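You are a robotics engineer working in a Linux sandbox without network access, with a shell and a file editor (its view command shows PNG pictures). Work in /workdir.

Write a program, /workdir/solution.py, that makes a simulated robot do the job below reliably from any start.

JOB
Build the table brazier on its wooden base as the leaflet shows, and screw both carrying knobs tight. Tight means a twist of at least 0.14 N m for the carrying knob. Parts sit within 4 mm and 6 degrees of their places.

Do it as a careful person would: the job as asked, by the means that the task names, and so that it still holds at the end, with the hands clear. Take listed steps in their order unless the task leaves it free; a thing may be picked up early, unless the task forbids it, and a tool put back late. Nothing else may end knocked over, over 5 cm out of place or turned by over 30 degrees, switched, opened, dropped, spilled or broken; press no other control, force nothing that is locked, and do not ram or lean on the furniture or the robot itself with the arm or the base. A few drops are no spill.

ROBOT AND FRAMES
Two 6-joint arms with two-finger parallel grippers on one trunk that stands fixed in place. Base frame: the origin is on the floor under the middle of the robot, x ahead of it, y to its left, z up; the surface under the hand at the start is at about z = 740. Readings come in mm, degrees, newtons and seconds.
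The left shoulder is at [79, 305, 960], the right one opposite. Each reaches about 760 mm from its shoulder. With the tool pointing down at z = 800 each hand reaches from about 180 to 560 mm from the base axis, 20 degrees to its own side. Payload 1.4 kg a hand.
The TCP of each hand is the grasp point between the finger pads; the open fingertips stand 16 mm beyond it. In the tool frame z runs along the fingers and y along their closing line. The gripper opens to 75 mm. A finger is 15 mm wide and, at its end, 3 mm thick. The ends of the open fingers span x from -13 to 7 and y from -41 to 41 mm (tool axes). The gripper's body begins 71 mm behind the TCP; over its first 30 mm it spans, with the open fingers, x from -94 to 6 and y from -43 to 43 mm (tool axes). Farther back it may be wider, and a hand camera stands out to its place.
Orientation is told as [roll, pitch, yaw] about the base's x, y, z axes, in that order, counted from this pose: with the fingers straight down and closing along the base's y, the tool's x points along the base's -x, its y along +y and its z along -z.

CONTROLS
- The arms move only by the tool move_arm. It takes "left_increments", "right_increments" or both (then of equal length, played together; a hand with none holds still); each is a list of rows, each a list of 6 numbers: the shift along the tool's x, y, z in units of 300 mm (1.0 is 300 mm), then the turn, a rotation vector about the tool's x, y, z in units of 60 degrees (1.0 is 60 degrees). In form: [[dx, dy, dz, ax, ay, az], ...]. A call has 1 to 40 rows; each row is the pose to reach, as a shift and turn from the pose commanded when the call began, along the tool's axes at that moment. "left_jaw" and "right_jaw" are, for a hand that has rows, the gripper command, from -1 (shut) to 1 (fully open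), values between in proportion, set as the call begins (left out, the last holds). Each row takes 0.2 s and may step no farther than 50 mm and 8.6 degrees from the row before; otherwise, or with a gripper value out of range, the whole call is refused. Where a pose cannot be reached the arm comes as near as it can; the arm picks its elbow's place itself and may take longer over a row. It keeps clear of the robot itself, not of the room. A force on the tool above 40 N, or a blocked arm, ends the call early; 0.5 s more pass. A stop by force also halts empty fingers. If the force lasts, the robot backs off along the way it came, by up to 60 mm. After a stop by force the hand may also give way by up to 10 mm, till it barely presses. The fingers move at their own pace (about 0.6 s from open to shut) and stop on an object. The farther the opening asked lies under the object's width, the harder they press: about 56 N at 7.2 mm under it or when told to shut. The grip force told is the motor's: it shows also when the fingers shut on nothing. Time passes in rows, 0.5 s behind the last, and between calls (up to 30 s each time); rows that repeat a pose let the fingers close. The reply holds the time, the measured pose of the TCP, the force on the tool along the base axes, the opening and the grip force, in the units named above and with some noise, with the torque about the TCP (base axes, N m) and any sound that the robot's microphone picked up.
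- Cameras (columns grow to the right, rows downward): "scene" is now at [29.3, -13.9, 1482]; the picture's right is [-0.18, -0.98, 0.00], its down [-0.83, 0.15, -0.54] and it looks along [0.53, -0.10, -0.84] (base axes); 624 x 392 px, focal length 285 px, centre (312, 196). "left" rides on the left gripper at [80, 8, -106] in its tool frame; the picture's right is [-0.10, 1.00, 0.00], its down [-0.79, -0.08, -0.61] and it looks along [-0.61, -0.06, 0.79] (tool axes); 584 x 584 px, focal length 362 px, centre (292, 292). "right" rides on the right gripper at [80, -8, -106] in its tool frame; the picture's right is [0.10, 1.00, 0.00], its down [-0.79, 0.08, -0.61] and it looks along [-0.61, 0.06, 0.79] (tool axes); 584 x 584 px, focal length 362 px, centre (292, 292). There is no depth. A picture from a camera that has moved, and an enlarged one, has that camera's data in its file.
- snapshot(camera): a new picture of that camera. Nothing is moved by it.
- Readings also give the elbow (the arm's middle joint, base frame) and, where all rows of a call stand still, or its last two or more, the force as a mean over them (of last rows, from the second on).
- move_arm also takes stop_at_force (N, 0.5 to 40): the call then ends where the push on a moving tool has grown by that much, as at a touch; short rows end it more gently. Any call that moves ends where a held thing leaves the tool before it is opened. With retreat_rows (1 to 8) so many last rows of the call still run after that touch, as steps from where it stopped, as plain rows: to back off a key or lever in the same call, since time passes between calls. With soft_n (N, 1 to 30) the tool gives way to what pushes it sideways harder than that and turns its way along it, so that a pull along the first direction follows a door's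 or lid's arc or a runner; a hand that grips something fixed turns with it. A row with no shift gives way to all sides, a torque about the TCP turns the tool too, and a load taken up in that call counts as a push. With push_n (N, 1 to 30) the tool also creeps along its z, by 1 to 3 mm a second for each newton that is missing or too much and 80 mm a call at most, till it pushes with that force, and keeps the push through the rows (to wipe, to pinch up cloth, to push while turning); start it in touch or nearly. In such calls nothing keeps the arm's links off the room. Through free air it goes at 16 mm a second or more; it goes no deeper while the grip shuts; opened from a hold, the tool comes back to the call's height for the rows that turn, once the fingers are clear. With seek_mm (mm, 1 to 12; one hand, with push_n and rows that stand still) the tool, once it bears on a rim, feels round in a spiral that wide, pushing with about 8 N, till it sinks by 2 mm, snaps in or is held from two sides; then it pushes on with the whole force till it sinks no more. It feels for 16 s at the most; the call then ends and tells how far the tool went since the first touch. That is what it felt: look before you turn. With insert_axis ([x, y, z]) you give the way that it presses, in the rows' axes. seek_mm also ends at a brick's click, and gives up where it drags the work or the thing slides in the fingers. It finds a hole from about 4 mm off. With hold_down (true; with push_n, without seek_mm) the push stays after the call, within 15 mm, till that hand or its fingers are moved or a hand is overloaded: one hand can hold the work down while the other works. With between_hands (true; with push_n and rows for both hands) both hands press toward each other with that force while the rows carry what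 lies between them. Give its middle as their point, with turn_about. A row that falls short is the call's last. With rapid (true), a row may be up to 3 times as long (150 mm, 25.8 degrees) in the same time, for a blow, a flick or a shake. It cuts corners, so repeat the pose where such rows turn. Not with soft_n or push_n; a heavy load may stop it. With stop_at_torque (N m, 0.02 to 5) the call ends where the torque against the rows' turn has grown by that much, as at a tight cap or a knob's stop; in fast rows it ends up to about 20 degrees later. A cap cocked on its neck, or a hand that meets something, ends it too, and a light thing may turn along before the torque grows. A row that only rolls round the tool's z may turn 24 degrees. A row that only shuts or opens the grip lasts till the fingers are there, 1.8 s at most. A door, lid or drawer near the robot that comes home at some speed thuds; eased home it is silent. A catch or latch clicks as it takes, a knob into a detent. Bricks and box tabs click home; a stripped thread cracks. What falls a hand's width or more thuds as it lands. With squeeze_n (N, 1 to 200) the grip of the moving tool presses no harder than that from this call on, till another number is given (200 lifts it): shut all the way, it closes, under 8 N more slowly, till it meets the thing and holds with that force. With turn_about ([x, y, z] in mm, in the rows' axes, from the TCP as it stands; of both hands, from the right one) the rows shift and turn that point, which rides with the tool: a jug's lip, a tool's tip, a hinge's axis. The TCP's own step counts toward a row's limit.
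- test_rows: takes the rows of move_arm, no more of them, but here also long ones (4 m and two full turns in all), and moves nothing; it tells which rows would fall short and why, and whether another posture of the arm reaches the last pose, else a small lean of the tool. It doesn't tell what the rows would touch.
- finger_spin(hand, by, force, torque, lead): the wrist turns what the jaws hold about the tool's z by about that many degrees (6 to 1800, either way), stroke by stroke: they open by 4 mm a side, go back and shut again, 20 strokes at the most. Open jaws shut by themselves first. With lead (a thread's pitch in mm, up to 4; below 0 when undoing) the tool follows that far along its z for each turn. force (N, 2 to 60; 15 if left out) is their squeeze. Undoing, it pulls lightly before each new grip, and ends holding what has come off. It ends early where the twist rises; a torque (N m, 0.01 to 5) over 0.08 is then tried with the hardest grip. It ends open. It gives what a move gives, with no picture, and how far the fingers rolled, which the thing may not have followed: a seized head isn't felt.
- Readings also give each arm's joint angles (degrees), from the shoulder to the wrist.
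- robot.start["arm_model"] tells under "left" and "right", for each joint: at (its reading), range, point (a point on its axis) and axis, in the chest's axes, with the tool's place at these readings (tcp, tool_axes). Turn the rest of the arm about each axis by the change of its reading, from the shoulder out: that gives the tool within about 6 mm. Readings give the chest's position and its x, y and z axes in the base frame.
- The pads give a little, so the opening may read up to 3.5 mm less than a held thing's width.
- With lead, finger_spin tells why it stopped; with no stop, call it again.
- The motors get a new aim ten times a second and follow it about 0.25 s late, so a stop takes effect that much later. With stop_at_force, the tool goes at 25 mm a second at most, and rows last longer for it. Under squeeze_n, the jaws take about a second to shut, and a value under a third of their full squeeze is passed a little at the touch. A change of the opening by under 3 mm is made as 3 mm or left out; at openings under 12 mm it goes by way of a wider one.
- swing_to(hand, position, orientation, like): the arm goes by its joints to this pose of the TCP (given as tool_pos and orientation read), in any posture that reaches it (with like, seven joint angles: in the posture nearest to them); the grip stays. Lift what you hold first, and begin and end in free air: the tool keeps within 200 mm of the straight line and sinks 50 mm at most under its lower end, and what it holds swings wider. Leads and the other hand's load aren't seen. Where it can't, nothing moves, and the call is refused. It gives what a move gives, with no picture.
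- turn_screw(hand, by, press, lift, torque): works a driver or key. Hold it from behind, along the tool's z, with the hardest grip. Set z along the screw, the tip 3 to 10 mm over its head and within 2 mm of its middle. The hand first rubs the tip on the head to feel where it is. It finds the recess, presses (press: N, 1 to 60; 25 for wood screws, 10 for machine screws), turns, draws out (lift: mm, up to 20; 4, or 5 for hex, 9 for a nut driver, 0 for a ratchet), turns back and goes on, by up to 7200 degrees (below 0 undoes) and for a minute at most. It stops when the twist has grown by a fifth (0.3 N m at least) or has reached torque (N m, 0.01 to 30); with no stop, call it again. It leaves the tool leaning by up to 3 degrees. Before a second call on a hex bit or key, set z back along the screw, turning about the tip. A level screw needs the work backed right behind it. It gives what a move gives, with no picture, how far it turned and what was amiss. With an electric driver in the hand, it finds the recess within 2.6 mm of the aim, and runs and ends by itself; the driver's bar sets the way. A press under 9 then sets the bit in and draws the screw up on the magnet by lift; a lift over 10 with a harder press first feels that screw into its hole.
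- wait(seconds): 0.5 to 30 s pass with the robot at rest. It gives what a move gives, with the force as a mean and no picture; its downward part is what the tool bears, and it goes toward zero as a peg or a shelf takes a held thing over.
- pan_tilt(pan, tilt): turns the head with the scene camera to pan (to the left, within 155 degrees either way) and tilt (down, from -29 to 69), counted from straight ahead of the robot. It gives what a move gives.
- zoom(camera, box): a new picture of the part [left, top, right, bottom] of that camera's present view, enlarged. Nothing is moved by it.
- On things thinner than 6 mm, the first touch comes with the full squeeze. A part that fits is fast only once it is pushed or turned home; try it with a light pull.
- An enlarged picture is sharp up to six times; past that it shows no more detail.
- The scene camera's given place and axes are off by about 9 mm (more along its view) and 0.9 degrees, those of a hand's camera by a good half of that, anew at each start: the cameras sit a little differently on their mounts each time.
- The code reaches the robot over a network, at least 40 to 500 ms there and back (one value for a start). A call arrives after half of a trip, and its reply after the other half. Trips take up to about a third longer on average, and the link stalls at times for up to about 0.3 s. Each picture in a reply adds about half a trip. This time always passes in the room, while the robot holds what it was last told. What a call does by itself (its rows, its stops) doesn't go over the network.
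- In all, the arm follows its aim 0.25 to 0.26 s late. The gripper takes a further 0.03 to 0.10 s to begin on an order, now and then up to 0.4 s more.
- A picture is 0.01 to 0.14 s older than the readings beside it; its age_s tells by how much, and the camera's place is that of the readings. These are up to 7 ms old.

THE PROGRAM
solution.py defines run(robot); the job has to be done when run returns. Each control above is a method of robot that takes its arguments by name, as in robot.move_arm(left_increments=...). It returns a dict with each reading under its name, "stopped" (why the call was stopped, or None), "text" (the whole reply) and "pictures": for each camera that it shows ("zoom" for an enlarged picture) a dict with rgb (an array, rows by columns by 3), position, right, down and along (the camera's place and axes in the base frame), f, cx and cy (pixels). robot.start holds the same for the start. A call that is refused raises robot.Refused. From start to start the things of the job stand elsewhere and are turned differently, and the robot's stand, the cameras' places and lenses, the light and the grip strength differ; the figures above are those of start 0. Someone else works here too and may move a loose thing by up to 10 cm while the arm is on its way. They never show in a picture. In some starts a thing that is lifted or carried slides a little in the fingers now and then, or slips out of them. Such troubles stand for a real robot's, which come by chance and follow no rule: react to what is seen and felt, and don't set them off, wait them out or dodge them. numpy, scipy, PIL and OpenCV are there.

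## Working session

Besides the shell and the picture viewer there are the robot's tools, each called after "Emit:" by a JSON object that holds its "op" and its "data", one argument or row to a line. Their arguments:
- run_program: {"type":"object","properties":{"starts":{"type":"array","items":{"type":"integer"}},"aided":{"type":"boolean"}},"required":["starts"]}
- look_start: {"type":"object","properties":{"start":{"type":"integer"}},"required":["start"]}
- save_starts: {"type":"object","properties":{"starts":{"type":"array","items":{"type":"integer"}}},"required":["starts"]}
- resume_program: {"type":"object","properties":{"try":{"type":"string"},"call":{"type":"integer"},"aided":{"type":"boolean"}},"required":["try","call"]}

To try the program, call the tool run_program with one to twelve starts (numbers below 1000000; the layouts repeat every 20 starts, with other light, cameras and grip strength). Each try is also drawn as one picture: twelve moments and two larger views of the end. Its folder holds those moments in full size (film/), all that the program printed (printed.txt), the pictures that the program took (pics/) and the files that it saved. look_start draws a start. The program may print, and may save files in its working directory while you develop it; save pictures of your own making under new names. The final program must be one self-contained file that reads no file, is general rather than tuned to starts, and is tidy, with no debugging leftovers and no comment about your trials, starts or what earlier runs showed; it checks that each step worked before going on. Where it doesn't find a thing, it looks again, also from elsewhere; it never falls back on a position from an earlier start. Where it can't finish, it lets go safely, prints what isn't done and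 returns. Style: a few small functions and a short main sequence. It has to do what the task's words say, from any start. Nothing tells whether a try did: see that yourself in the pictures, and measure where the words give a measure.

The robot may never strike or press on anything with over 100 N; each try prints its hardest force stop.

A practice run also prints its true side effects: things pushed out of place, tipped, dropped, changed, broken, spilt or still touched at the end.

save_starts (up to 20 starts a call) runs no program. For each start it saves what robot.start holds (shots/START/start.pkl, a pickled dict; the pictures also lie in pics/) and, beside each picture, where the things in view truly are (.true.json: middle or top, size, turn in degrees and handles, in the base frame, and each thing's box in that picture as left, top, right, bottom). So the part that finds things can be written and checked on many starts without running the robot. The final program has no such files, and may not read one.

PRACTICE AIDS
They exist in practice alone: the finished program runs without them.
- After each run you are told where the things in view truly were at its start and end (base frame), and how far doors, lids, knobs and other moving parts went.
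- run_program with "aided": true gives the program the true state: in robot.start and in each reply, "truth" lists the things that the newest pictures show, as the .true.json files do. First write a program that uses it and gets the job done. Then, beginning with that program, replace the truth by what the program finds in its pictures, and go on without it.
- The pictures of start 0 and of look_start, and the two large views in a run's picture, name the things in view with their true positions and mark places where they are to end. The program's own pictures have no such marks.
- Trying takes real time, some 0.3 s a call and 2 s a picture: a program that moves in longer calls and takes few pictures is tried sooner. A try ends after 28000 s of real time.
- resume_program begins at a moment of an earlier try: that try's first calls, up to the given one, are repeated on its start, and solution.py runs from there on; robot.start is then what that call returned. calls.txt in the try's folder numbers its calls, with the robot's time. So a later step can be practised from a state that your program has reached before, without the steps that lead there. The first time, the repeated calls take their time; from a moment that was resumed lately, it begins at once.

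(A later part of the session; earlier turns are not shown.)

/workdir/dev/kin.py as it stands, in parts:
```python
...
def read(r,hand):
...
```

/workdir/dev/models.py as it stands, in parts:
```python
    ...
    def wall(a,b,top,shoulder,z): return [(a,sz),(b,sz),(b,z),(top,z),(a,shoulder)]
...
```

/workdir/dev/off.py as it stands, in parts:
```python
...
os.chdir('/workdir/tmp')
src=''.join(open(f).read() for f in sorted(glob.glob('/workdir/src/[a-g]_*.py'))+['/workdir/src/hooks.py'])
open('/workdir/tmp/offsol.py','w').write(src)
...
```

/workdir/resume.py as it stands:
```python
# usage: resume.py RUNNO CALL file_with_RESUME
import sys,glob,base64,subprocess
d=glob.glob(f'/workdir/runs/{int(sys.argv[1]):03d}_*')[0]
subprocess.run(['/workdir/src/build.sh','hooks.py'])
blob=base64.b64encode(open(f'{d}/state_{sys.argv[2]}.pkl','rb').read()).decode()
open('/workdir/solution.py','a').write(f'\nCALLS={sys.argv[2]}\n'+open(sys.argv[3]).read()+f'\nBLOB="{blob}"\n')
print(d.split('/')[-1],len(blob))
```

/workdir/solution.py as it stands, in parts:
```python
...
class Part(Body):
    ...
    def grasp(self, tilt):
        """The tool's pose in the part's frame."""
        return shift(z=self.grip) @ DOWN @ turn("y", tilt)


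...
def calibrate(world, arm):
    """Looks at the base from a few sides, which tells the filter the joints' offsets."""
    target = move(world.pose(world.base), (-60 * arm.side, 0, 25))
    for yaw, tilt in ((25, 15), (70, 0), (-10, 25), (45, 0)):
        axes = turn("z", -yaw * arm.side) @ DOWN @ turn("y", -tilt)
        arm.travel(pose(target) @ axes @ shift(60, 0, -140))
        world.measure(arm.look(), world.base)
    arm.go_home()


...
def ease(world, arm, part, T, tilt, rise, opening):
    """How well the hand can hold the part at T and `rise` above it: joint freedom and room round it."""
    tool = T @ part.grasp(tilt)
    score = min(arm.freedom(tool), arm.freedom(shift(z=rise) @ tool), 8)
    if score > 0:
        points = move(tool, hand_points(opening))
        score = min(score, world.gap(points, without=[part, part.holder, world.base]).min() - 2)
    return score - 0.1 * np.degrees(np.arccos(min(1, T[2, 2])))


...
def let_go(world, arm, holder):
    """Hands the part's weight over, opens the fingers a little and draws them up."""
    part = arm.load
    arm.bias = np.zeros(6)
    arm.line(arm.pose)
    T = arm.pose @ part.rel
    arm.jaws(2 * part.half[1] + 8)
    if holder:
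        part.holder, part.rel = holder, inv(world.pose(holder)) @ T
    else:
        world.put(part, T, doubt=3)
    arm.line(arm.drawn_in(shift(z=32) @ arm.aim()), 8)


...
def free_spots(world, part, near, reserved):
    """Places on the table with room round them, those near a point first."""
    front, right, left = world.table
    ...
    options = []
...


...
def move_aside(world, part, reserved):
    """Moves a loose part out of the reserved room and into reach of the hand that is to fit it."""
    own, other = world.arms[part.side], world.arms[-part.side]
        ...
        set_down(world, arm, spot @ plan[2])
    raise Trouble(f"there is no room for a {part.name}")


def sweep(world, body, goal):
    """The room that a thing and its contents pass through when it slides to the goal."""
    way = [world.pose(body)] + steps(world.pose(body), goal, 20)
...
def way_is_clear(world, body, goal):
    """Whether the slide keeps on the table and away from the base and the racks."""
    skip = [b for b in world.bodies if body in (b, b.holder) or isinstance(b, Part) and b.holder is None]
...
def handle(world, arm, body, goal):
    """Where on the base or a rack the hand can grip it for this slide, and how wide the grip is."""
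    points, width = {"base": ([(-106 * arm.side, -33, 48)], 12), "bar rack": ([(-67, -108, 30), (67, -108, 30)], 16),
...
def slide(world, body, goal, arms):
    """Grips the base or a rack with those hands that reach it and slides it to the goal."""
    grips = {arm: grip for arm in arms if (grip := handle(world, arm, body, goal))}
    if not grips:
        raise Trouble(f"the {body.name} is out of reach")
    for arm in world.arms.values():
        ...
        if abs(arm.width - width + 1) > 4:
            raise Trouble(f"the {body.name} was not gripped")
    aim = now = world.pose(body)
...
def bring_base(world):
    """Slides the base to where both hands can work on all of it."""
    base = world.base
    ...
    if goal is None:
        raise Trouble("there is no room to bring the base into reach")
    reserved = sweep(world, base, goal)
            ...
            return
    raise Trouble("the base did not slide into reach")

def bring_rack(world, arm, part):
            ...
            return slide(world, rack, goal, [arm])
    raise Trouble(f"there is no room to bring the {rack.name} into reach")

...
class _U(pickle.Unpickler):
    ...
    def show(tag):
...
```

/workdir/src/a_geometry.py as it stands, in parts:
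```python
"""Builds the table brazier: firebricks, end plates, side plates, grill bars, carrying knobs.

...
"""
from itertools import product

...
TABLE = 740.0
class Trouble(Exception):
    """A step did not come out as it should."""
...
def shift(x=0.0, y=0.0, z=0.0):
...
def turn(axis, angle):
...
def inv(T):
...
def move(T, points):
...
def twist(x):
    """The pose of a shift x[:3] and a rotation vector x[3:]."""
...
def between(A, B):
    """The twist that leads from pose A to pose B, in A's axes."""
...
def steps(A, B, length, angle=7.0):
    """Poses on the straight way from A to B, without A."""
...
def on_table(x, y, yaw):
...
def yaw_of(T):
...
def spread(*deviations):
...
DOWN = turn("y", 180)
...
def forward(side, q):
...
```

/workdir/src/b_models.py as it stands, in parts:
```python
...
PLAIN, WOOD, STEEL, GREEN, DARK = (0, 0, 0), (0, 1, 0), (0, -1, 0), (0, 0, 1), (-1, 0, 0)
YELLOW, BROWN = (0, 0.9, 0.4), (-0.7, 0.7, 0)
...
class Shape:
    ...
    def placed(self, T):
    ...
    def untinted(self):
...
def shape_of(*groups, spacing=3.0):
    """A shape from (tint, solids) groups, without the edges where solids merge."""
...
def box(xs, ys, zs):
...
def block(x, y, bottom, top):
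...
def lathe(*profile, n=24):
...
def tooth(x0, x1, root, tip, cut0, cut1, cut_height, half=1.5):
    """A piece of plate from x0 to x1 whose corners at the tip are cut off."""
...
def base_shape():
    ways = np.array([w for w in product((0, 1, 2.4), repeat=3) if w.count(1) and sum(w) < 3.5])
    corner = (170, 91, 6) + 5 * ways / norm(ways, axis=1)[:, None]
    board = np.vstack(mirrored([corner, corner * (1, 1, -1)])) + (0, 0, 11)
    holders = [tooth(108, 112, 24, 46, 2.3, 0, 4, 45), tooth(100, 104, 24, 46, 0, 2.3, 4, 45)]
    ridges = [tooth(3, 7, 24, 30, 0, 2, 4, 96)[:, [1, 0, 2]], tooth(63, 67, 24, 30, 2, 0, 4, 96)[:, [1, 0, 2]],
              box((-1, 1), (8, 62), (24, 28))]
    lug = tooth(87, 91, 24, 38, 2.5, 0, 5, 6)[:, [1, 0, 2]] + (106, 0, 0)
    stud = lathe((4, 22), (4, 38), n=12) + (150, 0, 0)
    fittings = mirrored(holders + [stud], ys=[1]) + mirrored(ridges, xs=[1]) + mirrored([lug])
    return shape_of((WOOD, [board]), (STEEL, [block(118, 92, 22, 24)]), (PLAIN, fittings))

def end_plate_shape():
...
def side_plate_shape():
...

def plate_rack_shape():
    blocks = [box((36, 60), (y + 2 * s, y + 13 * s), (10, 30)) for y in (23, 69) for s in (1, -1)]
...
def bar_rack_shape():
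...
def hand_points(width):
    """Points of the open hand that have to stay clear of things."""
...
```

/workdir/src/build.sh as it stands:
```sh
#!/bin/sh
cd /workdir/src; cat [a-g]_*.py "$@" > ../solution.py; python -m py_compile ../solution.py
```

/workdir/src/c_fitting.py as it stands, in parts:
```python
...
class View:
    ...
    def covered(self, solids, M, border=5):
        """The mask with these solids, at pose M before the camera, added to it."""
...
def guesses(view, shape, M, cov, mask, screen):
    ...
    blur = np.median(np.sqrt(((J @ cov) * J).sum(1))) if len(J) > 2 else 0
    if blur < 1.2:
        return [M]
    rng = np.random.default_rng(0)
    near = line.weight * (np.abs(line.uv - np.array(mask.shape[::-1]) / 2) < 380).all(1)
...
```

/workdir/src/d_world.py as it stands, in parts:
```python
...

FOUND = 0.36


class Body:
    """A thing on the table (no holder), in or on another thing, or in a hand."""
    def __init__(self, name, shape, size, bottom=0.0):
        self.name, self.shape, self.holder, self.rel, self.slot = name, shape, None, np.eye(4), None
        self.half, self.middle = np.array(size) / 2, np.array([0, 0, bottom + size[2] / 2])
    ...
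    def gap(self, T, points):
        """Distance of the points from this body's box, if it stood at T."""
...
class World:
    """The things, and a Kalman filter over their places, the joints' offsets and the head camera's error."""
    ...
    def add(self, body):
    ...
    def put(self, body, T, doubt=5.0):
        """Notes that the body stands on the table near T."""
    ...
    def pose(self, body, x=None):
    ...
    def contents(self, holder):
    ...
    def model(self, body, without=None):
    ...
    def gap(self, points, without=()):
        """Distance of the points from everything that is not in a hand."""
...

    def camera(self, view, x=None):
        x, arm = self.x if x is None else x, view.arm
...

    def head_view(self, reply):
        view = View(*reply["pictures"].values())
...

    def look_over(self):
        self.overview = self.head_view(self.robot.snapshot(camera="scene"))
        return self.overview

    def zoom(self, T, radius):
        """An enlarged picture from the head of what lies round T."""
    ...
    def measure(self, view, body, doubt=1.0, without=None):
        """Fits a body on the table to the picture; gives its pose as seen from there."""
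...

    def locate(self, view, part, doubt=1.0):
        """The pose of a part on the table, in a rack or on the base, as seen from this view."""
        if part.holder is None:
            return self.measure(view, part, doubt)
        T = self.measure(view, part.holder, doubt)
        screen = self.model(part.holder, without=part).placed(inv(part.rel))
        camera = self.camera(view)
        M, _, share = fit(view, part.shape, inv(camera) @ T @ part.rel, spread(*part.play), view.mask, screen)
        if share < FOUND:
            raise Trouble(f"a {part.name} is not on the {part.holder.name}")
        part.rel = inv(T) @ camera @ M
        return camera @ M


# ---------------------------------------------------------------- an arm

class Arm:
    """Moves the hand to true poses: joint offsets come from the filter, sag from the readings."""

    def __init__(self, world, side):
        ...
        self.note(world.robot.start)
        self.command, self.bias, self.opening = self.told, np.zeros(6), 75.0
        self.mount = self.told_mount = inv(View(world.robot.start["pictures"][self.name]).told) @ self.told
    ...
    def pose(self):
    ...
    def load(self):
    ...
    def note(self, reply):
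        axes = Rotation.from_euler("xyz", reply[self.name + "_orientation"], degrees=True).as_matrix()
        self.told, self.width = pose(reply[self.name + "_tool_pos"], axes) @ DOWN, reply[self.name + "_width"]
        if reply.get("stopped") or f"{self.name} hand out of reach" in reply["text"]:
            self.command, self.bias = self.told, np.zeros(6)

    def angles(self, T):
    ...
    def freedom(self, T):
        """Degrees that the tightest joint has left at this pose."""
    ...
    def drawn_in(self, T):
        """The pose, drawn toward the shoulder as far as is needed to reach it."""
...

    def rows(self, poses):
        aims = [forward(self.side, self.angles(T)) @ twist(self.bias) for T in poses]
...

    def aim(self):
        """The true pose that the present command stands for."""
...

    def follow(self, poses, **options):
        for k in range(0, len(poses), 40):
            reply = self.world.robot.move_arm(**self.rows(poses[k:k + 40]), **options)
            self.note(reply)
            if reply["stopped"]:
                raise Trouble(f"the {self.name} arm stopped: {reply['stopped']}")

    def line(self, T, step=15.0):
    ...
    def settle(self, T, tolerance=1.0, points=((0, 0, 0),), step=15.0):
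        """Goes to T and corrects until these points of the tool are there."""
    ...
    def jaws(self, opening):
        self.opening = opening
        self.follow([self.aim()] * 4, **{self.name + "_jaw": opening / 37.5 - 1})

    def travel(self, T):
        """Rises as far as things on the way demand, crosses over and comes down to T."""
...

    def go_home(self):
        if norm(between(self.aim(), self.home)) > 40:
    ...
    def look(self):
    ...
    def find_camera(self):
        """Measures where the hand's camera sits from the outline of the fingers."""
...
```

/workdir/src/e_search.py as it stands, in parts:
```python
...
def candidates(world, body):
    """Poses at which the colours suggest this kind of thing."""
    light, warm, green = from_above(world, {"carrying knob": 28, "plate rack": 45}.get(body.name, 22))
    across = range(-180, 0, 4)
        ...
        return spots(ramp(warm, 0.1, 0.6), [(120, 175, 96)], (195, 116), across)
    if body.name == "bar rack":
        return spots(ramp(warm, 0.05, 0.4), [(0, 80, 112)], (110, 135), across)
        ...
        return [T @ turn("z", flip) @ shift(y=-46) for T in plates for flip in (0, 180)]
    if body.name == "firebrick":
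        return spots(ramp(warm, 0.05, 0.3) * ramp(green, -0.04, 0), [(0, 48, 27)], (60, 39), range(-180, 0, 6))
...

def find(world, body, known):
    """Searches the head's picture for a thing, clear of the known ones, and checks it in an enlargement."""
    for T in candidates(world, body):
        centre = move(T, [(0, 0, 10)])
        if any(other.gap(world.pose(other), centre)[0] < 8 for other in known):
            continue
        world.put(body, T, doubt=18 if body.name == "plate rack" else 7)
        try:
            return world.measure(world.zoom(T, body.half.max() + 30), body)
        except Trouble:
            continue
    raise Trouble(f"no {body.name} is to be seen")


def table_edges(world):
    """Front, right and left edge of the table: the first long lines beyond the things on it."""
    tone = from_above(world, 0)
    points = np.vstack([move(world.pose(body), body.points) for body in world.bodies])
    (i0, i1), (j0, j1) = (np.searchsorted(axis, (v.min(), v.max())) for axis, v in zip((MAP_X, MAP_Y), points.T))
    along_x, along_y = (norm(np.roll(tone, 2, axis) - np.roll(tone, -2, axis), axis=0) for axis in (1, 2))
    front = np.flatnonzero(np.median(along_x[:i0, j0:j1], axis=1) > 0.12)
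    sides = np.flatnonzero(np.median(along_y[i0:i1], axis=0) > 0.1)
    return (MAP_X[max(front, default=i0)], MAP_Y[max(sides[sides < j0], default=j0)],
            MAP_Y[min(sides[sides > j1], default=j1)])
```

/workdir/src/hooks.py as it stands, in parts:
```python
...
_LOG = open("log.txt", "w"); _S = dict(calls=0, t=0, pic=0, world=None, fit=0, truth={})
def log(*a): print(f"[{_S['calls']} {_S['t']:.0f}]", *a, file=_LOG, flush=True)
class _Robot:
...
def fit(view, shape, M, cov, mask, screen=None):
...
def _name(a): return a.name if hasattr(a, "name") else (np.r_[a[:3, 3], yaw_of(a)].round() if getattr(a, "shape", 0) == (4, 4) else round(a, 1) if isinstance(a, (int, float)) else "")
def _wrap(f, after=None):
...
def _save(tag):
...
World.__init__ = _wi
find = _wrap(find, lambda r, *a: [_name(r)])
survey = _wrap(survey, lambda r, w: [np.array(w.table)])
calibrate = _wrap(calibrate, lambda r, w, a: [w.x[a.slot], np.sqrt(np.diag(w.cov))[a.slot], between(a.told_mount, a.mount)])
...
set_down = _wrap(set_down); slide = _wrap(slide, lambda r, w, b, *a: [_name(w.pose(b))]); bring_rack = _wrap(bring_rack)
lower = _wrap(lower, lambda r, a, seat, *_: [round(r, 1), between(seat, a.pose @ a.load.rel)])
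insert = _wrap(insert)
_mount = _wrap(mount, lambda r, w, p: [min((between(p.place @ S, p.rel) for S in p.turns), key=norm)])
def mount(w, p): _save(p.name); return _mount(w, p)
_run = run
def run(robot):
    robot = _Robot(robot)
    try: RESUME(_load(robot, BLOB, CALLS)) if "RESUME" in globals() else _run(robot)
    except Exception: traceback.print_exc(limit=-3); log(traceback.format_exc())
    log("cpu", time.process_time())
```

```bash
cd /workdir; mkdir -p bak; cp -r src bak/src_011; python - <<'E'
import re
def sub(f, a, b, n=1):
    s=open(f).read(); assert s.count(a)>=1, (f,a); open(f,'w').write(s.replace(a,b) if n==0 else s.replace(a,b,n))
f='src/b_models.py'
sub(f,"corner = (170, 91, 6) + 5 * ways","corner = (170, 91, 5.6) + 5 * ways")
sub(f,"+ (0, 0, 11)\n","+ (0, 0, 10.6)\n")
sub(f,"tooth(3, 7, 24, 30, 0, 2, 4, 96)[:, [1, 0, 2]], tooth(63, 67, 24, 30, 2, 0, 4, 96)","tooth(3, 7, 24, 29, 0, 2, 4, 96)[:, [1, 0, 2]], tooth(63.2, 67.4, 24, 29, 2, 0, 4, 96)")
sub(f,"stud = lathe((4, 22), (4, 38), n=12)","stud = lathe((4, 21.2), (4, 31.5), (3, 33.5), n=12)")
sub(f,"block(118, 92, 22, 24)","block(118, 92, 21.2, 24)")
sub(f,"def plate_rack_shape():",'''def bar_shape():
    return shape_of((PLAIN, [lathe((5, -120), (5, 120), n=16)[:, [2, 0, 1]]]))


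def knob_shape():
    return shape_of((BROWN, [lathe((11, 0), (9, 14)), lathe((9, 14), (16, 21), (16, 32), (11.5, 37))]), spacing=1.5)


def plate_rack_shape():''')

f='src/c_fitting.py'
sub(f,'''    if blur < 1.2:
        return [M]
''','''    if blur < 1.2:
        return [M @ shift(k * np.sqrt(cov[0, 0])) for k in ((-2, -1, 0, 1, 2) if cov[0, 0] > 9 else (0,))]
''')

f='src/d_world.py'
sub(f,"self.name, self.shape, self.holder, self.rel, self.slot = name, shape, None, np.eye(4), None",
      "self.name, self.shape, self.holder, self.rel = name, shape, None, np.eye(4)\n        self.slot = self.origin = None")
sub(f,'''    def look_over(self):
        self.overview = self.head_view(self.robot.snapshot(camera="scene"))
        return self.overview
''','''    def look_over(self, pan=0, tilt=56):
        self.robot.pan_tilt(pan=pan, tilt=tilt)
        self.overview = self.head_view(self.robot.snapshot(camera="scene"))
''')
s=open(f).read()
a=s.index('    def locate(self'); b=s.index('# ---------------------------------------------------------------- an arm')
s=s[:a]+'''    def locate(self, view, part, doubt=1.0):
        """The pose of a part on the table, in a rack or on the base, as seen from this view."""
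        if part.holder is None:
            return self.measure(view, part, doubt)
        return self.locate_in(view, self.measure(view, part.holder, doubt), part, part.play)

    def locate_in(self, view, T, part, play):
        """Fits a part that may lie off by `play` in its holder, which is seen at T."""
        screen = self.model(part.holder, without=part).placed(inv(part.rel))
        camera = self.camera(view)
        M, _, share = fit(view, part.shape, inv(camera) @ T @ part.rel, spread(*play), view.mask, screen)
        if share < FOUND:
            raise Trouble(f"a {part.name} is not on the {part.holder.name}")
        part.rel = inv(T) @ camera @ M
        return camera @ M


'''+s[b:]
s=s.replace('''    def follow(self, poses, **options):
        for k in range(0, len(poses), 40):
            reply = self.world.robot.move_arm(**self.rows(poses[k:k + 40]), **options)
            self.note(reply)
            if reply["stopped"]:
                raise Trouble(f"the {self.name} arm stopped: {reply['stopped']}")
''','''    def follow(self, poses, opening=None):
        jaw = {} if opening is None else {self.name + "_jaw": opening / 37.5 - 1}
        for k in range(0, len(poses), 40):
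            if stopped := self.world.move({self: poses[k:k + 40]}, **jaw):
                raise Trouble(f"the {self.name} arm stopped: {stopped}")
''')
s=s.replace('''        self.opening = opening
        self.follow([self.aim()] * 4, **{self.name + "_jaw": opening / 37.5 - 1})
''','''        self.follow([self.aim()] * 4, opening)

    def grips(self, width):
        return max(0.8, width - 4.5) < self.width < width + 2.5
''')
s=s.replace("self.command, self.bias, self.opening = self.told, np.zeros(6), 75.0","self.command, self.bias = self.told, np.zeros(6)")
a=s.index('    def rows(self, poses):'); b=s.index('    def aim(self):')
s=s[:a]+'''    def command_for(self, T):
        return forward(self.side, self.angles(T)) @ twist(self.bias)

'''+s[b:]
s=s.replace('''    def camera(self, view, x=None):''','''    def move(self, ways, **jaws):
        """Leads one or both hands through their poses; gives the reason of a stop, if any."""
        commands = {arm: [arm.command_for(T) for T in way] for arm, way in ways.items()}
        rows = {arm.name + "_increments": [(between(arm.command, T) / ROW_UNITS).tolist() for T in way]
                for arm, way in commands.items()}
        try:
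            reply = self.robot.move_arm(**rows, **jaws)
        except self.robot.Refused as refusal:
            return str(refusal)
        for arm, way in commands.items():
            arm.command = way[-1]
            arm.note(reply)
        return reply["stopped"]

    def camera(self, view, x=None):''')
s=s.replace("FOUND = 0.36\n","FOUND = 0.36\nROW_UNITS = (300, 300, 300, 60, 60, 60)\n")
s=s.replace('''        self.told, self.width = pose(reply[self.name + "_tool_pos"], axes) @ DOWN, reply[self.name + "_width"]
''','''        self.told, self.width = pose(reply[self.name + "_tool_pos"], axes) @ DOWN, reply[self.name + "_width"]
        self.torque = reply[self.name + "_wrist_torque"][2]
''')
s=s.replace('''    def go_home(self):''','''    def relax(self):
        """Stops pressing on whatever the hand touches."""
        self.bias = np.zeros(6)
        self.line(self.pose)

    def go_home(self):''')
s=s.replace('''    def head_view(self, reply):''','''    def hands_away(self, but=()):
        for arm in self.arms.values():
            if arm not in but:
                arm.go_home()

    def head_view(self, reply):''')
open(f,'w').write(s)

f='src/e_search.py'
s=open(f).read()
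a=s.index('def find(world'); b=s.index('def table_edges')
s=s[:a]+'''def find(world, body, known):
    """Looks for a thing where it was last, then where the colours suggest it, clear of the known things."""
    last = world.pose(body)
    for T in [last] * bool(world.table) + candidates(world, body):
        centre = move(T, [(0, 0, 10)])
        if any(other.gap(world.pose(other), centre)[0] < 8 for other in known):
            continue
        world.put(body, T, doubt=18 if body.name == "plate rack" else 7)
        try:
            world.measure(world.zoom(T, body.half.max() + 30), body)
            return True
        except Trouble:
            world.put(body, last)
    return False


def search(world, bodies):
    """Finds these things, turning the head to other sides for those that don't show."""
    missing = list(bodies)
    for pan, tilt in ((0, 56), (22, 52), (-22, 52), (0, 67), (0, 44)):
        world.look_over(pan, tilt)
        for body in missing[:]:
            if find(world, body, [b for b in world.bodies if b not in missing and b.holder not in missing]):
                missing.remove(body)
        if not missing:
            return
    raise Trouble(f"no {missing[0].name} is to be seen")


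'''+s[b:]
open(f,'w').write(s)
E
cat > src/f_steps.py <<'E'
# ---------------------------------------------------------------- the parts and their places

BRICK, END_PLATE, SIDE_PLATE, BAR, KNOB = ORDER = "firebrick", "end plate", "side plate", "grill bar", "carrying knob"
HALF_TURNS = [np.eye(4), turn("z", 180)]
PLATE_PLAY, BAR_PLAY = (0.7, 0.4, 0.3, 2, 0.2, 0.3), (0.7, 0.6, 0.4, 0.1, 0.2, 0.3)


class Part(Body):
    """side: the hand that fits it. grip: height of the TCP in it. Lifted by `rise` it is clear of its
    place; below `snag` nothing can catch it any more. play: how far it may lie off in its holder.
    turns: the turns that leave it the same."""

    def __init__(self, name, shape, size, grip, rise, snag, play, turns=HALF_TURNS, bottom=0.0):
        super().__init__(name, shape, size, bottom)
        self.grip, self.rise, self.snag, self.play, self.turns = grip, rise, snag, play, turns
        self.width, self.side, self.place, self.done = size[1], None, None, False

    def grasp(self, tilt):
        """The tool's pose in the part's frame."""
        return shift(z=self.grip) @ DOWN @ turn("y", tilt)


def make_parts():
    rolls = [T @ turn("x", roll) for T in HALF_TURNS for roll in range(-40, 41, 5)]
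    spins = [turn("z", angle) for angle in range(0, 360, 15)]
    kinds = [
        ((BRICK, shape_of((YELLOW, [block(48.5, 27, 0, 22)])), (97, 54, 22), 24, 22, 2.4, (0.7, 0.7, 0.3, 0.3, 0.3, 0.4)),
         [(side, shift(-51 * side, v, 24)) for side in (1, -1) for v in (35, -35)]),
        ((END_PLATE, end_plate_shape(), (172, 3, 84), 76, 22, 7, PLATE_PLAY),
         [(1, shift(u, 0, 24) @ turn("z", 90)) for u in (106, -106)]),
        ((SIDE_PLATE, side_plate_shape(), (240, 3, 62), 56, 75, 15, PLATE_PLAY),
         [(1, shift(0, v, 33)) for v in (74, -74)]),
        ((BAR, bar_shape(), (240, 10, 10), 2, 10, 10, BAR_PLAY, rolls, -5),
         [(-1, shift(0, 57.5 - 23 * k, 106)) for k in range(6)]),
        ((KNOB, knob_shape(), (32, 32, 37), 36, 15, 9.3, (0.7, 0.7, 2.5, 0.7, 0.7, 0.1), spins),
         [(side, shift(-150 * side, 0, 20.5) @ turn("z", 90 + 80 * side)) for side in (1, -1)])]
    for kind, places in kinds:
        for side, place in places:
            part = Part(*kind)
            part.side, part.place = side, place
            yield part


def make_things(world):
    world.base = world.add(Body("base", base_shape(), (350, 192, 30)))
    plate_rack = world.add(Body("plate rack", plate_rack_shape(), (140, 184, 30)))
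    bar_rack = world.add(Body("bar rack", bar_rack_shape(), (160, 224, 27)))
    for part in make_parts():
        world.add(part)
    for k, plate in enumerate(parts_of(world, END_PLATE, SIDE_PLATE)):
        plate.holder, plate.rel = plate_rack, shift(0, 46 * k - 69, 10)
    for k, bar in enumerate(parts_of(world, BAR)):
        bar.holder, bar.rel = bar_rack, shift(0, 40 * k - 100, 27)


def parts_of(world, *names):
    return [body for body in world.bodies if body.name in (names or ORDER)]


def loose_parts(world, *names):
    return [part for part in parts_of(world, *names) if part.holder is None]


def survey(world):
    """Finds everything that stands on the table and gives each hand the loose parts on its side."""
    search(world, world.contents(None))
    for name in (BRICK, KNOB):
        parts = loose_parts(world, name)
        for part, slot in zip(parts, sorted((part.slot for part in parts), key=lambda slot: -world.x[slot[1]])):
            part.slot = slot


def calibrate(world, arm):
    """Looks at the base from a few sides, which tells the filter the joints' offsets."""
    target = move(world.pose(world.base), (-60 * arm.side, 0, 25))
    for yaw, tilt in ((25, 15), (70, 0), (-10, 25), (45, 0)):
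        axes = turn("z", -yaw * arm.side) @ DOWN @ turn("y", -tilt)
        arm.travel(pose(target) @ axes @ shift(60, 0, -140))
        world.measure(arm.look(), world.base)
    arm.calibrated = True
    arm.go_home()


# ---------------------------------------------------------------- taking and setting down

def ease(world, arm, part, T, tilt, rise, opening):
    """How well the hand can hold the part at T and `rise` above it: joint freedom and room round it."""
    tool = T @ part.grasp(tilt)
    score = min(arm.freedom(tool), arm.freedom(shift(z=rise) @ tool), 8)
    if score > 0:
        points = move(tool, hand_points(opening))
        score = min(score, world.gap(points, without=[part, part.holder, world.base]).min() - 2)
    return score - 0.1 * np.degrees(np.arccos(min(1, T[2, 2])))


def easiest(world, arm, part, poses, tilt, rise, opening):
    return max(((ease(world, arm, part, T, tilt, rise, opening), T) for T in poses), key=lambda pair: pair[0])


def opening_for(part):
    return min(75, part.width + (9 if part.name == BAR else 22))


def plan_grip(world, arm, part, goals=(), rise=25):
    """The tilt of the hand, the part's turn for the grip and the goal that suit each other best, if any do."""
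    plans, now = [], world.pose(part)
    for tilt in (0, -8, -16, -24, 8, 16) if part.name != KNOB else (0,):
        score, here = easiest(world, arm, part, [now @ S for S in part.turns], tilt, 24, opening_for(part))
        goal = None
        if goals and score > -4:
            later, goal = easiest(world, arm, part, goals, tilt, rise, part.width + 8)
            score = min(score, later) + 0.2 * max(score, later)
        plans.append((score - 0.1 * abs(tilt), tilt, inv(now) @ here, goal))
    score, *plan = max(plans, key=lambda plan: plan[0])
    return plan if score > -4 else None


def reach_for(world, arm, part, grasp, opening):
    """Looks twice on the way down and brings the open fingers round the part; gives the tool's aim."""
    world.hands_away(but=[arm])
    arm.jaws(75)
    arm.travel(shift(z=65) @ world.pose(part) @ grasp)
    T = world.locate(arm.look(), part, doubt=6) @ grasp
    if part.holder is not world.base:
        arm.line(arm.drawn_in(shift(z=part.middle[2] + part.half[2] - part.grip + 28) @ T))
        T = world.locate(arm.look(), part) @ grasp
    arm.jaws(opening)
    arm.settle(arm.drawn_in(shift(z=24) @ T), 1.6)
    arm.settle(T, 1.3, step=8)
    return T


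def pick(world, arm, part, tilt, here):
    T = reach_for(world, arm, part, here @ part.grasp(tilt), opening_for(part))
    arm.jaws(0)
    if not arm.grips(part.width):
        raise Trouble(f"a {part.name} was not gripped")
    off = between(arm.pose, T) * (1, 0, 1, 0, 1, 0)
    part.holder, part.rel = arm, twist(off) @ inv(part.grasp(tilt))
    arm.settle(arm.drawn_in(shift(z=30) @ arm.pose), 3, step=6)
    check_hold(arm)


def check_hold(arm):
    if not arm.grips(arm.load.width):
        raise Trouble(f"a {arm.load.name} has left the fingers")


def look_past_load(arm):
    """Measures how the part lies between the fingers and gives the view with the part masked."""
    check_hold(arm)
    part, view = arm.load, arm.look()
    slip = 0.2 if part.name in (SIDE_PLATE, BAR) else 2  # the camera does not see their ends
    cov = spread(slip, 0.4, slip, 0.3, 0.75 * slip, 0.3)
    M, _, share = fit(view, part.shape.untinted().placed(part.rel), arm.mount, cov, view.mask)
    if share > FOUND:
        part.rel = inv(arm.mount) @ M @ part.rel
    view.mask = view.covered(part.shape.solids, arm.mount @ part.rel)
    return view


def let_go(arm):
    """Hands the part's weight over, opens the fingers a little and draws them up."""
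    arm.relax()
    arm.jaws(arm.width + 9)
    arm.line(arm.drawn_in(shift(z=32) @ arm.aim()), 8)


def set_down(world, arm, spot):
    part = arm.load
    arm.travel(shift(z=25) @ spot @ inv(part.rel))
    look_past_load(arm)
    arm.settle(shift(z=8) @ spot @ inv(part.rel), 2)
    arm.line(shift(z=-4) @ spot @ inv(part.rel), 4)
    world.put(part, arm.pose @ part.rel, doubt=3)
    let_go(arm)
    world.measure(arm.look(), part)


# ---------------------------------------------------------------- bringing things into reach

def free_spots(world, part, near, reserved):
    """Places on the table with room round them, those near a point first."""
    front, right, left = world.table
    grid = box(np.arange(front + 25, 560, 10), np.arange(right + 90, left - 90, 10), [TABLE])
    options = []
    for yaw in (0, 90):
        points = grid[:, None] + move(turn("z", yaw), part.points)
        room = np.min([world.gap(points, without=[part])] + [body.gap(T, points) for body, T in reserved], 0).min(1)
        cost = norm(grid[:, :2] - near, axis=1) - 6 * np.minimum(room, 40)
        fits = (room > 14) & (points[..., 0].min(1) > front + 8)
        options += [(c, on_table(x, y, yaw)) for c, (x, y, _) in zip(cost[fits], grid[fits])]
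    return [T for _, T in sorted(options, key=lambda option: option[0])]


def in_the_way(world, part, reserved):
    points = move(world.pose(part), part.points)
    return any(body.gap(T, points).min() < 12 for body, T in reserved)


def move_aside(world, part, reserved):
    """Moves a loose part out of the reserved room and into reach of the hand that is to fit it."""
    own, other = world.arms[part.side], world.arms[-part.side]
    for _ in range(3):
        reached = plan_grip(world, own, part)
        if reached and not in_the_way(world, part, reserved):
            return
        arm, near = (own, (330, 380 * part.side)) if reached else (other, (300, 0))
        spots = free_spots(world, part, near, reserved if reached else [])[:300:3]
        plan = next(filter(None, (plan_grip(world, arm, part, [T @ S for S in part.turns]) for T in spots)), None)
        if not plan:
            break
        pick(world, arm, part, *plan[:2])
        set_down(world, arm, plan[2])
    raise Trouble(f"there is no room for a {part.name}")


def sweep(world, body, goal):
    """The room that a thing and its contents pass through when it slides to the goal."""
    way = [world.pose(body)] + steps(world.pose(body), goal, 20)
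    return [(body, T) for T in way] + [(part, T @ part.rel) for T in way for part in world.contents(body)]


def way_is_clear(world, body, goal):
    """Whether the slide keeps on the table and away from the base and the racks."""
    skip = [body] + world.contents(body) + loose_parts(world)
    gaps = [world.gap(move(T, b.points), skip).min() for b, T in sweep(world, body, goal)]
    now = min(world.gap(move(world.pose(b), b.points), skip).min() for b in [body] + world.contents(body))
    return min(gaps) > min(12, now - 1) and move(goal, body.points)[:, 0].min() > world.table[0] - 10


def handle(world, arm, body, goal):
    """Where on the base or a rack the hand can grip it for this slide, and how wide the grip is."""
    points, width = {"base": ([(-106 * arm.side, -33, 48)], 12), "bar rack": ([(-67, -108, 30), (67, -108, 30)], 16),
                     "plate rack": ([(-48, -77, 32), (48, -77, 32)], 24)}[body.name]
    options = []
    for point, tilt in product(points, (10, 20, 28, 34, 40)):
        grasp = pose(point) @ turn("z", 90) @ DOWN @ turn("y", -tilt)
        tools = [T @ grasp for T in (world.pose(body), goal, shift(z=25) @ world.pose(body))]
        room = world.gap(move(tools[0], hand_points(width + 24)), [body]).min()
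        options.append((min(*map(arm.freedom, tools), room, 8) - 0.05 * tilt, grasp))
    score, grasp = max(options, key=lambda option: option[0])
    return (grasp, width) if score > -2.5 else None


def slide(world, body, goal, arms):
    """Grips the base or a rack with those hands that reach it and slides it to the goal."""
    grips = {arm: grip for arm in arms if (grip := handle(world, arm, body, goal))}
    if not grips:
        raise Trouble(f"the {body.name} is out of reach")
    world.hands_away(but=grips)
    for arm, (grasp, width) in grips.items():
        arm.jaws(width + 30)
        arm.travel(shift(z=50) @ world.pose(body) @ grasp)
        T = world.measure(arm.look(), body, doubt=6)
        arm.settle(arm.drawn_in(shift(z=25) @ T @ grasp), 2)
        arm.settle(T @ grasp, 1.5, step=8)
        arm.jaws(0)
        if not arm.grips(width):
            raise Trouble(f"the {body.name} was not gripped")
    aim = now = world.pose(body)
    grasps = {arm: inv(now) @ arm.pose for arm in grips}
    for _ in range(4):
        way = steps(aim, aim @ twist(between(now, goal)), 9, 2)[:40]
        stopped, aim = world.move({arm: [T @ grasps[arm] for T in way] for arm in grips}), way[-1]
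        seen = np.mean([between(goal, arm.pose @ inv(grasps[arm])) for arm in grips], 0)
        now = goal @ twist(seen * (1, 1, 0, 0, 0, 1))
        if stopped or norm(seen[:2]) < 5:
            break
    world.put(body, now, doubt=6)
    for arm in grips:
        arm.relax()
    for arm, (grasp, width) in grips.items():
        arm.jaws(width + 24)
        arm.line(arm.drawn_in(shift(z=50) @ arm.aim()))
        world.measure(arm.look(), body)


def clear_way(world, body, goal):
    reserved = sweep(world, body, goal)
    for part in sorted(loose_parts(world), key=lambda part: (part.name != BRICK, -abs(world.pose(part)[1, 3]))):
        if body is world.base or in_the_way(world, part, reserved):
            move_aside(world, part, reserved)


def bring_base(world):
    """Slides the base to where both hands can work on all of it."""
    base = world.base
    options = [(abs(x - 385) + abs(y - 30) + 3 * abs(yaw + 90), on_table(x, y, yaw))
               for x, y, yaw in product(range(385, 440, 10), range(-20, 90, 10), (-96, -90, -84))]
    goal = next((T for _, T in sorted(options, key=lambda option: option[0]) if way_is_clear(world, base, T)), None)
    if goal is None:
        raise Trouble("there is no room to bring the base into reach")
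    for _ in range(4):
        if norm(between(world.pose(base), goal) * (1, 1, 0, 0, 0, 3)) < 16:
            return
        clear_way(world, base, goal)
        slide(world, base, goal, world.arms.values())
    raise Trouble("the base did not slide into reach")


def bring_rack(world, arm, rack):
    """Slides a rack nearer, by no more than its last part needs."""
    start, last = world.pose(rack), world.contents(rack)[-1]
    options = [(norm((dx, dy, 2 * yaw)), shift(-dx, dy) @ start @ turn("z", yaw))
               for dx, dy, yaw in product(range(10, 200, 10), range(-60, 61, 20), (-10, 0, 10))]
    for _, goal in sorted(options, key=lambda option: option[0]):
        poses = [shift(x=10) @ goal @ last.rel @ S for S in last.turns]
        if easiest(world, arm, last, poses, 0, 24, 0)[0] > -3 and way_is_clear(world, rack, goal):
            clear_way(world, rack, goal)
            rack.origin = start if rack.origin is None else rack.origin
            return slide(world, rack, goal, [arm])
    raise Trouble(f"there is no room to bring the {rack.name} into reach")


def astray(world):
    """The racks that have been slid and are not back yet."""
    return [rack for rack in world.bodies
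            if rack.origin is not None and norm(between(world.pose(rack), rack.origin)) > 25]


def return_racks(world):
    for _ in range(3):
        for rack in astray(world):
            slide(world, rack, rack.origin, [world.arms[1 if rack.name == "plate rack" else -1]])


E
cat > src/g_build.py <<'E'
# ---------------------------------------------------------------- fitting the parts

NUDGES = sorted(((i + j / 2, 0.87 * j) for i in range(-3, 4) for j in range(-2, 3)),
                key=lambda nudge: norm(np.multiply(nudge, (1, 1.4))))[:17]


def way_in(part, place, height):
    """Where the part is to be at this height over its place. A brick starts well clear of the end
    wall of its pocket and is then led down along that wall."""
    outward = np.interp(height, (10, 15), (8, -2.7)) if part.name == BRICK else 0
    return shift(outward * np.sign(place[0, 3]), 0, height) @ place


def lower(arm, base, place, top):
    """Lowers the part from `top` over its place until it is in or caught; gives the height left."""
    part = arm.load
    for height in np.linspace(top, -4, int(top / 9) + 2)[1:]:
        arm.line(base @ way_in(part, place, height) @ inv(part.rel), 3)
        left = between(base @ place, arm.pose @ part.rel)[2]
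        if left > height + 9:
            break
    check_hold(arm)
    return left


def insert(world, arm, place):
    """Lines the held part up by sight and lowers it; where it catches, lifts it and tries a little aside."""
    part = arm.load
    pitch = 1.6 if part.name == KNOB else 2.6
    arm.travel(world.pose(world.base) @ way_in(part, place, part.rise + 18) @ inv(part.rel))
    heights = (part.rise + 10, part.rise + 4)
    for nudge in NUDGES:
        aim = place @ shift(*np.multiply(nudge, pitch))
        for height in heights:
            base = world.measure(look_past_load(arm), world.base)
            corners = move(part.rel, block(*part.half[:2], 0, 0))
            arm.settle(base @ way_in(part, aim, height) @ inv(part.rel), 0.43 * pitch, corners)
        left = lower(arm, base, aim, height)
        if left < part.snag:
            return
        heights = (left + 7 if part.name in (SIDE_PLATE, KNOB) else part.rise + 6,)
        arm.settle(base @ way_in(part, aim, heights[0] + 2) @ inv(part.rel), 3, step=6)
    raise Trouble(f"a {part.name} does not go into its place")


def fetch(world, part, goals):
    """Takes the part with a hand that can also put it in; gives that arm."""
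    arms = [world.arms[side] for side in ((part.side, -part.side) if part.name == BRICK else (part.side,))]
    for _ in range(3):
        for arm in arms:
            if plan := plan_grip(world, arm, part, goals, part.rise + 10):
                pick(world, arm, part, *plan[:2])
                return arm
        if part.holder is None:
            move_aside(world, part, [])
        elif part.holder is not world.base:
            bring_rack(world, arms[0], part.holder)
    raise Trouble(f"a {part.name} is out of reach")


def mount(world, part):
    places = [part.place @ S for S in HALF_TURNS[:1 if part.name == KNOB else 2]]
    base = world.pose(world.base)
    arm = part.holder if isinstance(part.holder, Arm) else fetch(world, part, [base @ place for place in places])
    place = max(places, key=lambda place: arm.freedom(base @ place @ inv(part.rel)))
    insert(world, arm, place)
    part.holder, part.rel = world.base, place @ shift(z=6 * (part.name == KNOB))
    let_go(arm)
    arm.jaws(75)
    try:
        world.locate(arm.look(), part)
    except Trouble:
        world.put(part, world.pose(part))
        raise


def crooked_bars(world):
    """Measures the bars' lengthwise places from the head; gives those that have to be set anew."""
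    world.hands_away()
    world.look_over()
    view = world.zoom(world.pose(world.base) @ shift(z=70), 150)
    base = world.measure(view, world.base)
    for bar in parts_of(world, BAR):
        world.locate_in(view, base, bar, (4,) + BAR_PLAY[1:])
    return [bar for bar in parts_of(world, BAR) if abs(bar.rel[0, 3]) > 2.4]


# ---------------------------------------------------------------- screwing the knobs down

def roll_lag(arm):
    """Degrees by which the wrist's roll is held back from its clockwise turn."""
    return -between(arm.command, arm.told)[5]


def is_tight(arm, hand, yaw, idle):
    """Grips hard and leads the wrist a few degrees on, which limits the twist to about 0.4 N m."""
    arm.jaws(0)
    if not arm.grips(32):
        raise Trouble(f"a {KNOB} has come off its stud")
    for _ in range(3):
        yaw -= 3 + idle[0] - roll_lag(arm)
        arm.follow([hand(yaw)] * 2)
        if roll_lag(arm) < idle[0] + 0.9:
            return False
    return roll_lag(arm) > idle[0] + 2 and arm.torque > idle[1] + 0.18


def tighten(world, knob):
    """Turns the knob in short strokes, between the bars' ends, with a grip so light that it slips at the stop."""
    arm = world.arms[knob.side]
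    axis = reach_for(world, arm, knob, knob.grasp(0), 44)[:3, 3]
    axis[2] -= knob.rel[2, 3] - knob.place[2, 3] - 3

    def hand(yaw):
        return pose(axis) @ turn("z", yaw) @ DOWN

    square = yaw_of(world.pose(world.base)) + 90 + 90 * knob.side
    yaws = [yaw for yaw in square + np.arange(-25, 26) if arm.freedom(hand(yaw)) > 1]
    if len(yaws) < 12:
        raise Trouble(f"there is no room to turn a {KNOB}")
    stroke, felt, test = np.linspace(yaws[-1], yaws[0], 4), [], False
    arm.line(hand(stroke[-1]))
    for k in range(int(4000 / len(yaws))):
        arm.follow([hand(yaw) for yaw in stroke[::-1]], 38)
        if test and is_tight(arm, hand, stroke[0], np.median(felt, 0)):
            let_go(arm)
            knob.rel = knob.place
            world.locate(arm.look(), knob)
            return knob.rel[2, 3] < knob.place[2, 3] + 3.5
        arm.follow([hand(yaw) for yaw in np.r_[stroke[0], stroke]] if not test else steps(arm.aim(), hand(stroke[-1]), 9), 29.7)
        felt.append((roll_lag(arm), arm.torque))
        test = k % 15 == 14 or k > 4 and felt[-1][0] > np.median(felt, 0)[0] + 0.5
    raise Trouble(f"a {KNOB} does not come tight")


# ---------------------------------------------------------------- the job

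def get_ready(world):
    for arm in world.arms.values():
        arm.line(arm.home, 30)
        arm.find_camera()
    make_things(world)


def fit_all(world, name):
    for part in parts_of(world, name):
        if not part.done:
            if name != KNOB or part.holder is not world.base:
                mount(world, part)
            part.done = name != KNOB or tighten(world, part)


def true_bars(world):
    for _ in range(4):
        crooked = crooked_bars(world)
        if not crooked:
            return
        for bar in crooked:
            bar.done = False
        fit_all(world, BAR)
    raise Trouble("the grill bars do not lie evenly")


def build(world):
    """Does whatever is still left of the job."""
    if not world.table:
        survey(world)
        world.table = table_edges(world)
    for arm in world.arms.values():
        if not arm.calibrated:
            calibrate(world, arm)
    if not world.contents(world.base):
        bring_base(world)
    for name in ORDER:
        fit_all(world, name)
        if name in (BAR, KNOB):
            true_bars(world)
    return_racks(world)
    if undone(world):
        raise Trouble("the last check failed")


def recover(world):
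    """Frees the hands that hold nothing, then looks where everything has got to."""
    for arm in world.arms.values():
        arm.note(world.robot.wait(seconds=0.5))
        if arm.load and not arm.grips(arm.load.width):
            world.put(arm.load, world.pose(arm.load))
        if not arm.load:
            arm.relax()
            arm.jaws(min(75, arm.width + 10))
    loaded = [arm for arm in world.arms.values() if arm.load]
    world.hands_away(but=loaded)
    if not loaded:
        survey(world)


def undone(world):
    return ([f"a {part.name} is not {'tight' if part.name == KNOB else 'in its place'}"
             for part in parts_of(world) if not part.done] + [f"the {rack.name} is not back" for rack in astray(world)])


def leave(world):
    """Puts down what a hand still holds, returns the racks and takes the hands away."""
    for arm in world.arms.values():
        with suppress(Trouble):
            if arm.load and (spots := free_spots(world, arm.load, arm.pose[:2, 3], [])):
                spots = [T @ S @ shift(z=arm.load.half[2] - arm.load.middle[2]) for T in spots[:50] for S in HALF_TURNS]
                set_down(world, arm, max(spots, key=lambda T: min(5, arm.freedom(T @ inv(arm.load.rel)))))
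    with suppress(Trouble):
        return_racks(world)
    for arm in world.arms.values():
        with suppress(Trouble):
            arm.go_home()


def run(robot):
    world = World(robot)
    get_ready(world)
    for attempt in range(10):
        try:
            if attempt:
                recover(world)
            build(world)
            break
        except Trouble as trouble:
            print("Setback:", trouble)
    leave(world)
    print("Not done: " + "; ".join(undone(world)) if undone(world) else "The brazier is built and both knobs are tight.")
E
python - <<'E'
def sub(f, a, b):
    s=open(f).read(); assert a in s, (f,a); open(f,'w').write(s.replace(a,b,1))
sub('/workdir/src/a_geometry.py','from itertools import product','from contextlib import suppress\nfrom itertools import product')
sub('/workdir/src/d_world.py','        self.command, self.bias = self.told, np.zeros(6)\n        self.mount','        self.command, self.bias, self.calibrated = self.told, np.zeros(6), False\n        self.mount')
f='/workdir/src/hooks.py'
sub(f,'find = _wrap(find, lambda r, *a: [_name(r)])','find = _wrap(find, lambda r, w, b, *a: [r, _name(w.pose(b))])')
sub(f,'survey = _wrap(survey, lambda r, w: [np.array(w.table)])','survey = _wrap(survey); table_edges = _wrap(table_edges, lambda r, w: [np.array(r)])')
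sub(f,'lower = _wrap(lower, lambda r, a, seat, *_: [round(r, 1), between(seat, a.pose @ a.load.rel)])','lower = _wrap(lower, lambda r, a, b, p, *_: [round(r, 1), between(b @ p, a.pose @ a.load.rel), "aim", p[:2, 3]])')
sub(f,'def mount(w, p): _save(p.name); return _mount(w, p)','''def mount(w, p): _save(p.name); return _mount(w, p)
_tighten = _wrap(tighten, lambda r, w, p: [r, between(p.place, p.rel)])
def tighten(w, p): _save("tighten"); return _tighten(w, p)
_recover = _wrap(recover)
def recover(w):
    _save("recover"); _S["recovers"] = _S.get("recovers", 0) + 1
    if _S["recovers"] > MAXREC: raise KeyboardInterrupt("too many setbacks")
    return _recover(w)
MAXREC = 4
_bring_base = bring_base
def bring_base(w): _save("bring_base"); return _bring_base(w)
_return_racks = _wrap(return_racks)
def return_racks(w): _save("return_racks"); return _return_racks(w)
is_tight = _wrap(is_tight, lambda r, a, h, y, idle: [r, "lag", round(roll_lag(a), 2), "T", a.torque, "idle", idle.round(2).tolist(), a.width])
crooked_bars = _wrap(crooked_bars, lambda r, w: [len(r), np.array([b.rel[:3, 3] - b.place[:3, 3] for b in parts_of(w, BAR)]).T.round(1).tolist()])
_follow = Arm.follow
def _fo(self, poses, opening=None):
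    _follow(self, poses, opening)
    if opening == 29.7: log("   stroke", round(roll_lag(self), 2), self.torque, self.width, _S["reply"][self.name + "_grip_force"], round(yaw_of(poses[0] @ DOWN)), round(yaw_of(poses[-1] @ DOWN)))
Arm.follow = _fo
_print = print
def print(*a, **k):
    _print(*a, **k)
    if "file" not in k: log("PRINT", *a)''')
sub(f,'def log(*a): print(','import builtins\ndef log(*a): builtins.print(')
sub(f,'    except Exception: traceback','    except (Exception, KeyboardInterrupt): traceback')
E
src/build.sh hooks.py && python -m pyflakes solution.py 2>/dev/null | head; wc -l solution.py
```

```text
1483 solution.py
```

```bash
cd /workdir; python - <<'E'
def sub(f, a, b):
    s=open(f).read(); assert a in s, (f,a); open(f,'w').write(s.replace(a,b,1))
sub('src/c_fitting.py','''    if blur < 1.2:
        return [M @ shift(k * np.sqrt(cov[0, 0])) for k in ((-2, -1, 0, 1, 2) if cov[0, 0] > 9 else (0,))]
''','''    if cov[0, 0] > 30 * cov[1, 1]:
        return [M @ shift(k * np.sqrt(cov[0, 0])) for k in range(-2, 3)]
    if blur < 1.2:
        return [M]
''')
f='src/g_build.py'
s=open(f).read()
a=s.index('    stroke, felt, test = '); b=s.index('    raise Trouble(f"a {KNOB} does not come tight")')
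s=s[:a]+'''    first, last, felt, test = hand(yaws[-1]), hand(yaws[0]), [], False
    for k in range(int(4500 / len(yaws))):
        arm.follow([arm.aim()] + steps(arm.aim(), first, 9, 18), 38)
        if not test:
            arm.follow([first] * 2 + steps(first, last, 9, 18), 29.7)
            felt.append((roll_lag(arm), arm.torque))
        elif is_tight(arm, hand, yaws[-1], np.median(felt, 0)):
            let_go(arm)
            knob.rel = knob.place
            world.locate(arm.look(), knob)
            return knob.rel[2, 3] < knob.place[2, 3] + 3.5
        test = not test and (k % 16 == 15 or k > 4 and felt[-1][0] > np.median(felt, 0)[0] + 0.5)
'''+s[b:]
s=s.replace("np.linspace(top, -4, int(top / 9) + 2)","np.linspace(top, -4.5, int(top / 9) + 2)")
open(f,'w').write(s)
E
cat > tmp/r2.py <<'E'
def RESUME(old):
    w = World.__new__(World); w.robot, w.bodies, w.x, w.cov = old.robot, [], np.zeros(18), np.eye(18)
    make_things(w); w.x, w.cov, w.table, w.overview, w.arms = old.x, old.cov, old.table, None, old.arms
    _S["world"] = w
    for a in w.arms.values(): a.world, a.calibrated = w, True
    for b, o in zip(w.bodies, old.bodies):
        b.slot, b.rel = o.slot, o.rel; b.holder = o.holder and w.bodies[old.bodies.index(o.holder)]
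    for p in parts_of(w)[:7]: p.rel = min((p.place @ S for S in p.turns), key=lambda T: norm(between(T, p.rel))); p.done = True
    w.bodies[1].origin = shift(70, 0) @ w.pose(w.bodies[1])
    carry_on(w)
E
python - <<'E'
def sub(f, a, b):
    s=open(f).read(); assert a in s, (f,a); open(f,'w').write(s.replace(a,b,1))
sub('/workdir/src/g_build.py','''def run(robot):
    world = World(robot)
    get_ready(world)
    for attempt''','''def carry_on(world):
    for attempt''')
open('/workdir/src/g_build.py','a').write('''

def run(robot):
    world = World(robot)
    get_ready(world)
    carry_on(world)
''')
E
python resume.py 11 502 tmp/r2.py; (for i in $(seq 1 30); do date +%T; top -bn1 | sed -n '3p;8,10p'; sleep 20; done > tmp/top.log 2>&1 &)
```

```text
011_start33 181984
```

Emit:
{"op": "resume_program", "data": {
  "try": "011_start33",
  "call": 502
}}

```text
start 33: the program ran to its end; ended at 1608 s after 376 calls; force stops 0; side effects: none; picture: runs/018_start33/film.png
truly, at the start (base frame, mm): brazier base middle [540.0, 36.0, 763.0], turned -97.0 degrees; firebrick middle [348.0, 450.0, 751.0], turned 139.0 degrees; firebrick middle [336.0, 105.0, 751.0], turned -103.0 degrees; firebrick middle [310.0, -198.0, 751.0], turned -6.0 degrees; firebrick middle [300.0, -346.0, 751.0], turned -97.0 degrees; notched end plate middle [506.0, 364.0, 792.0], turned -82.0 degrees; side plate middle [597.0, 377.0, 781.0], turned -82.0 degrees; notched end plate middle [551.0, 370.0, 792.0], turned -82.0 degrees; side plate middle [642.0, 383.0, 781.0], turned -82.0 degrees; grill bar middle [418.0, -300.0, 767.0], turned -103.0 degrees; grill bar middle [457.0, -309.0, 767.0], turned -103.0 degrees; grill bar middle [496.0, -318.0, 767.0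], turned -103.0 degrees; grill bar middle [535.0, -327.0, 767.0], turned -103.0 degrees; grill bar middle [574.0, -336.0, 767.0], turned -103.0 degrees; grill bar middle [613.0, -345.0, 767.0], turned -103.0 degrees; carrying knob middle [334.0, 275.0, 758.0], turned 90.0 degrees
truly, at the end (base frame, mm): brazier base middle [394.0, 28.0, 763.0], turned -90.0 degrees; firebrick middle [429.0, 78.0, 775.0], turned 90.0 degrees; firebrick middle [359.0, 79.0, 775.0], turned -90.0 degrees; firebrick middle [430.0, -23.0, 775.0], turned 90.0 degrees; firebrick middle [359.0, -22.0, 775.0], turned 90.0 degrees; notched end plate middle [393.0, -78.0, 806.0], turned 0.0 degrees; side plate middle [468.0, 27.0, 805.0], turned -90.0 degrees; notched end plate middle [394.0, 134.0, 806.0], turned 0.0 degrees; side plate middle [320.0, 28.0, 805.0], turned -90.0 degrees; grill bar middle [452.0, 29.0, 846.0], turned 90.0 degrees; grill bar middle [428.0, 26.0, 846.0], turned 90.0 degrees; grill bar middle [405.0, 26.0, 846.0], turned 90.0 degrees; grill bar middle [382.0, 27.0, 846.0], turned 90.0 degrees; grill bar middle [360.0, 27.0, 846.0], turned 90.0 degrees; grill bar middle [336.0, 27.0, 846.0], turned 90.0 degrees; carrying knob middle [395.0, 178.0, 786.0], turned 171.0 degrees
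Setback: the left arm stopped: row 3 steps farther than a row can; nothing moved
Setback: the left arm stopped: row 2 steps farther than a row can; nothing moved
Setback: the left arm stopped: row 2 steps farther than a row can; nothing moved
Setback: the left arm stopped: row 2 steps farther than a row can; nothing moved
Setback: the left arm stopped: row 2 steps farther than a row can; nothing moved
Traceback (most recent call last):
  File "solution.py", line 1501, in RESUME
    carry_on(w)
    ~~~~~~~~^^^
  File "solution.py", line 1370, in carry_on
    recover(world)
    ~~~~~~~^^^^^^^
  File "solution.py", line 1466, in recover
    if _S["recovers"] > MAXREC: raise KeyboardInterrupt("too many setbacks")
                                ^^^^^^^^^^^^^^^^^^^^^^^^^^^^^^^^^^^^^^^^^^^^
KeyboardInterrupt: too many setbacks
```

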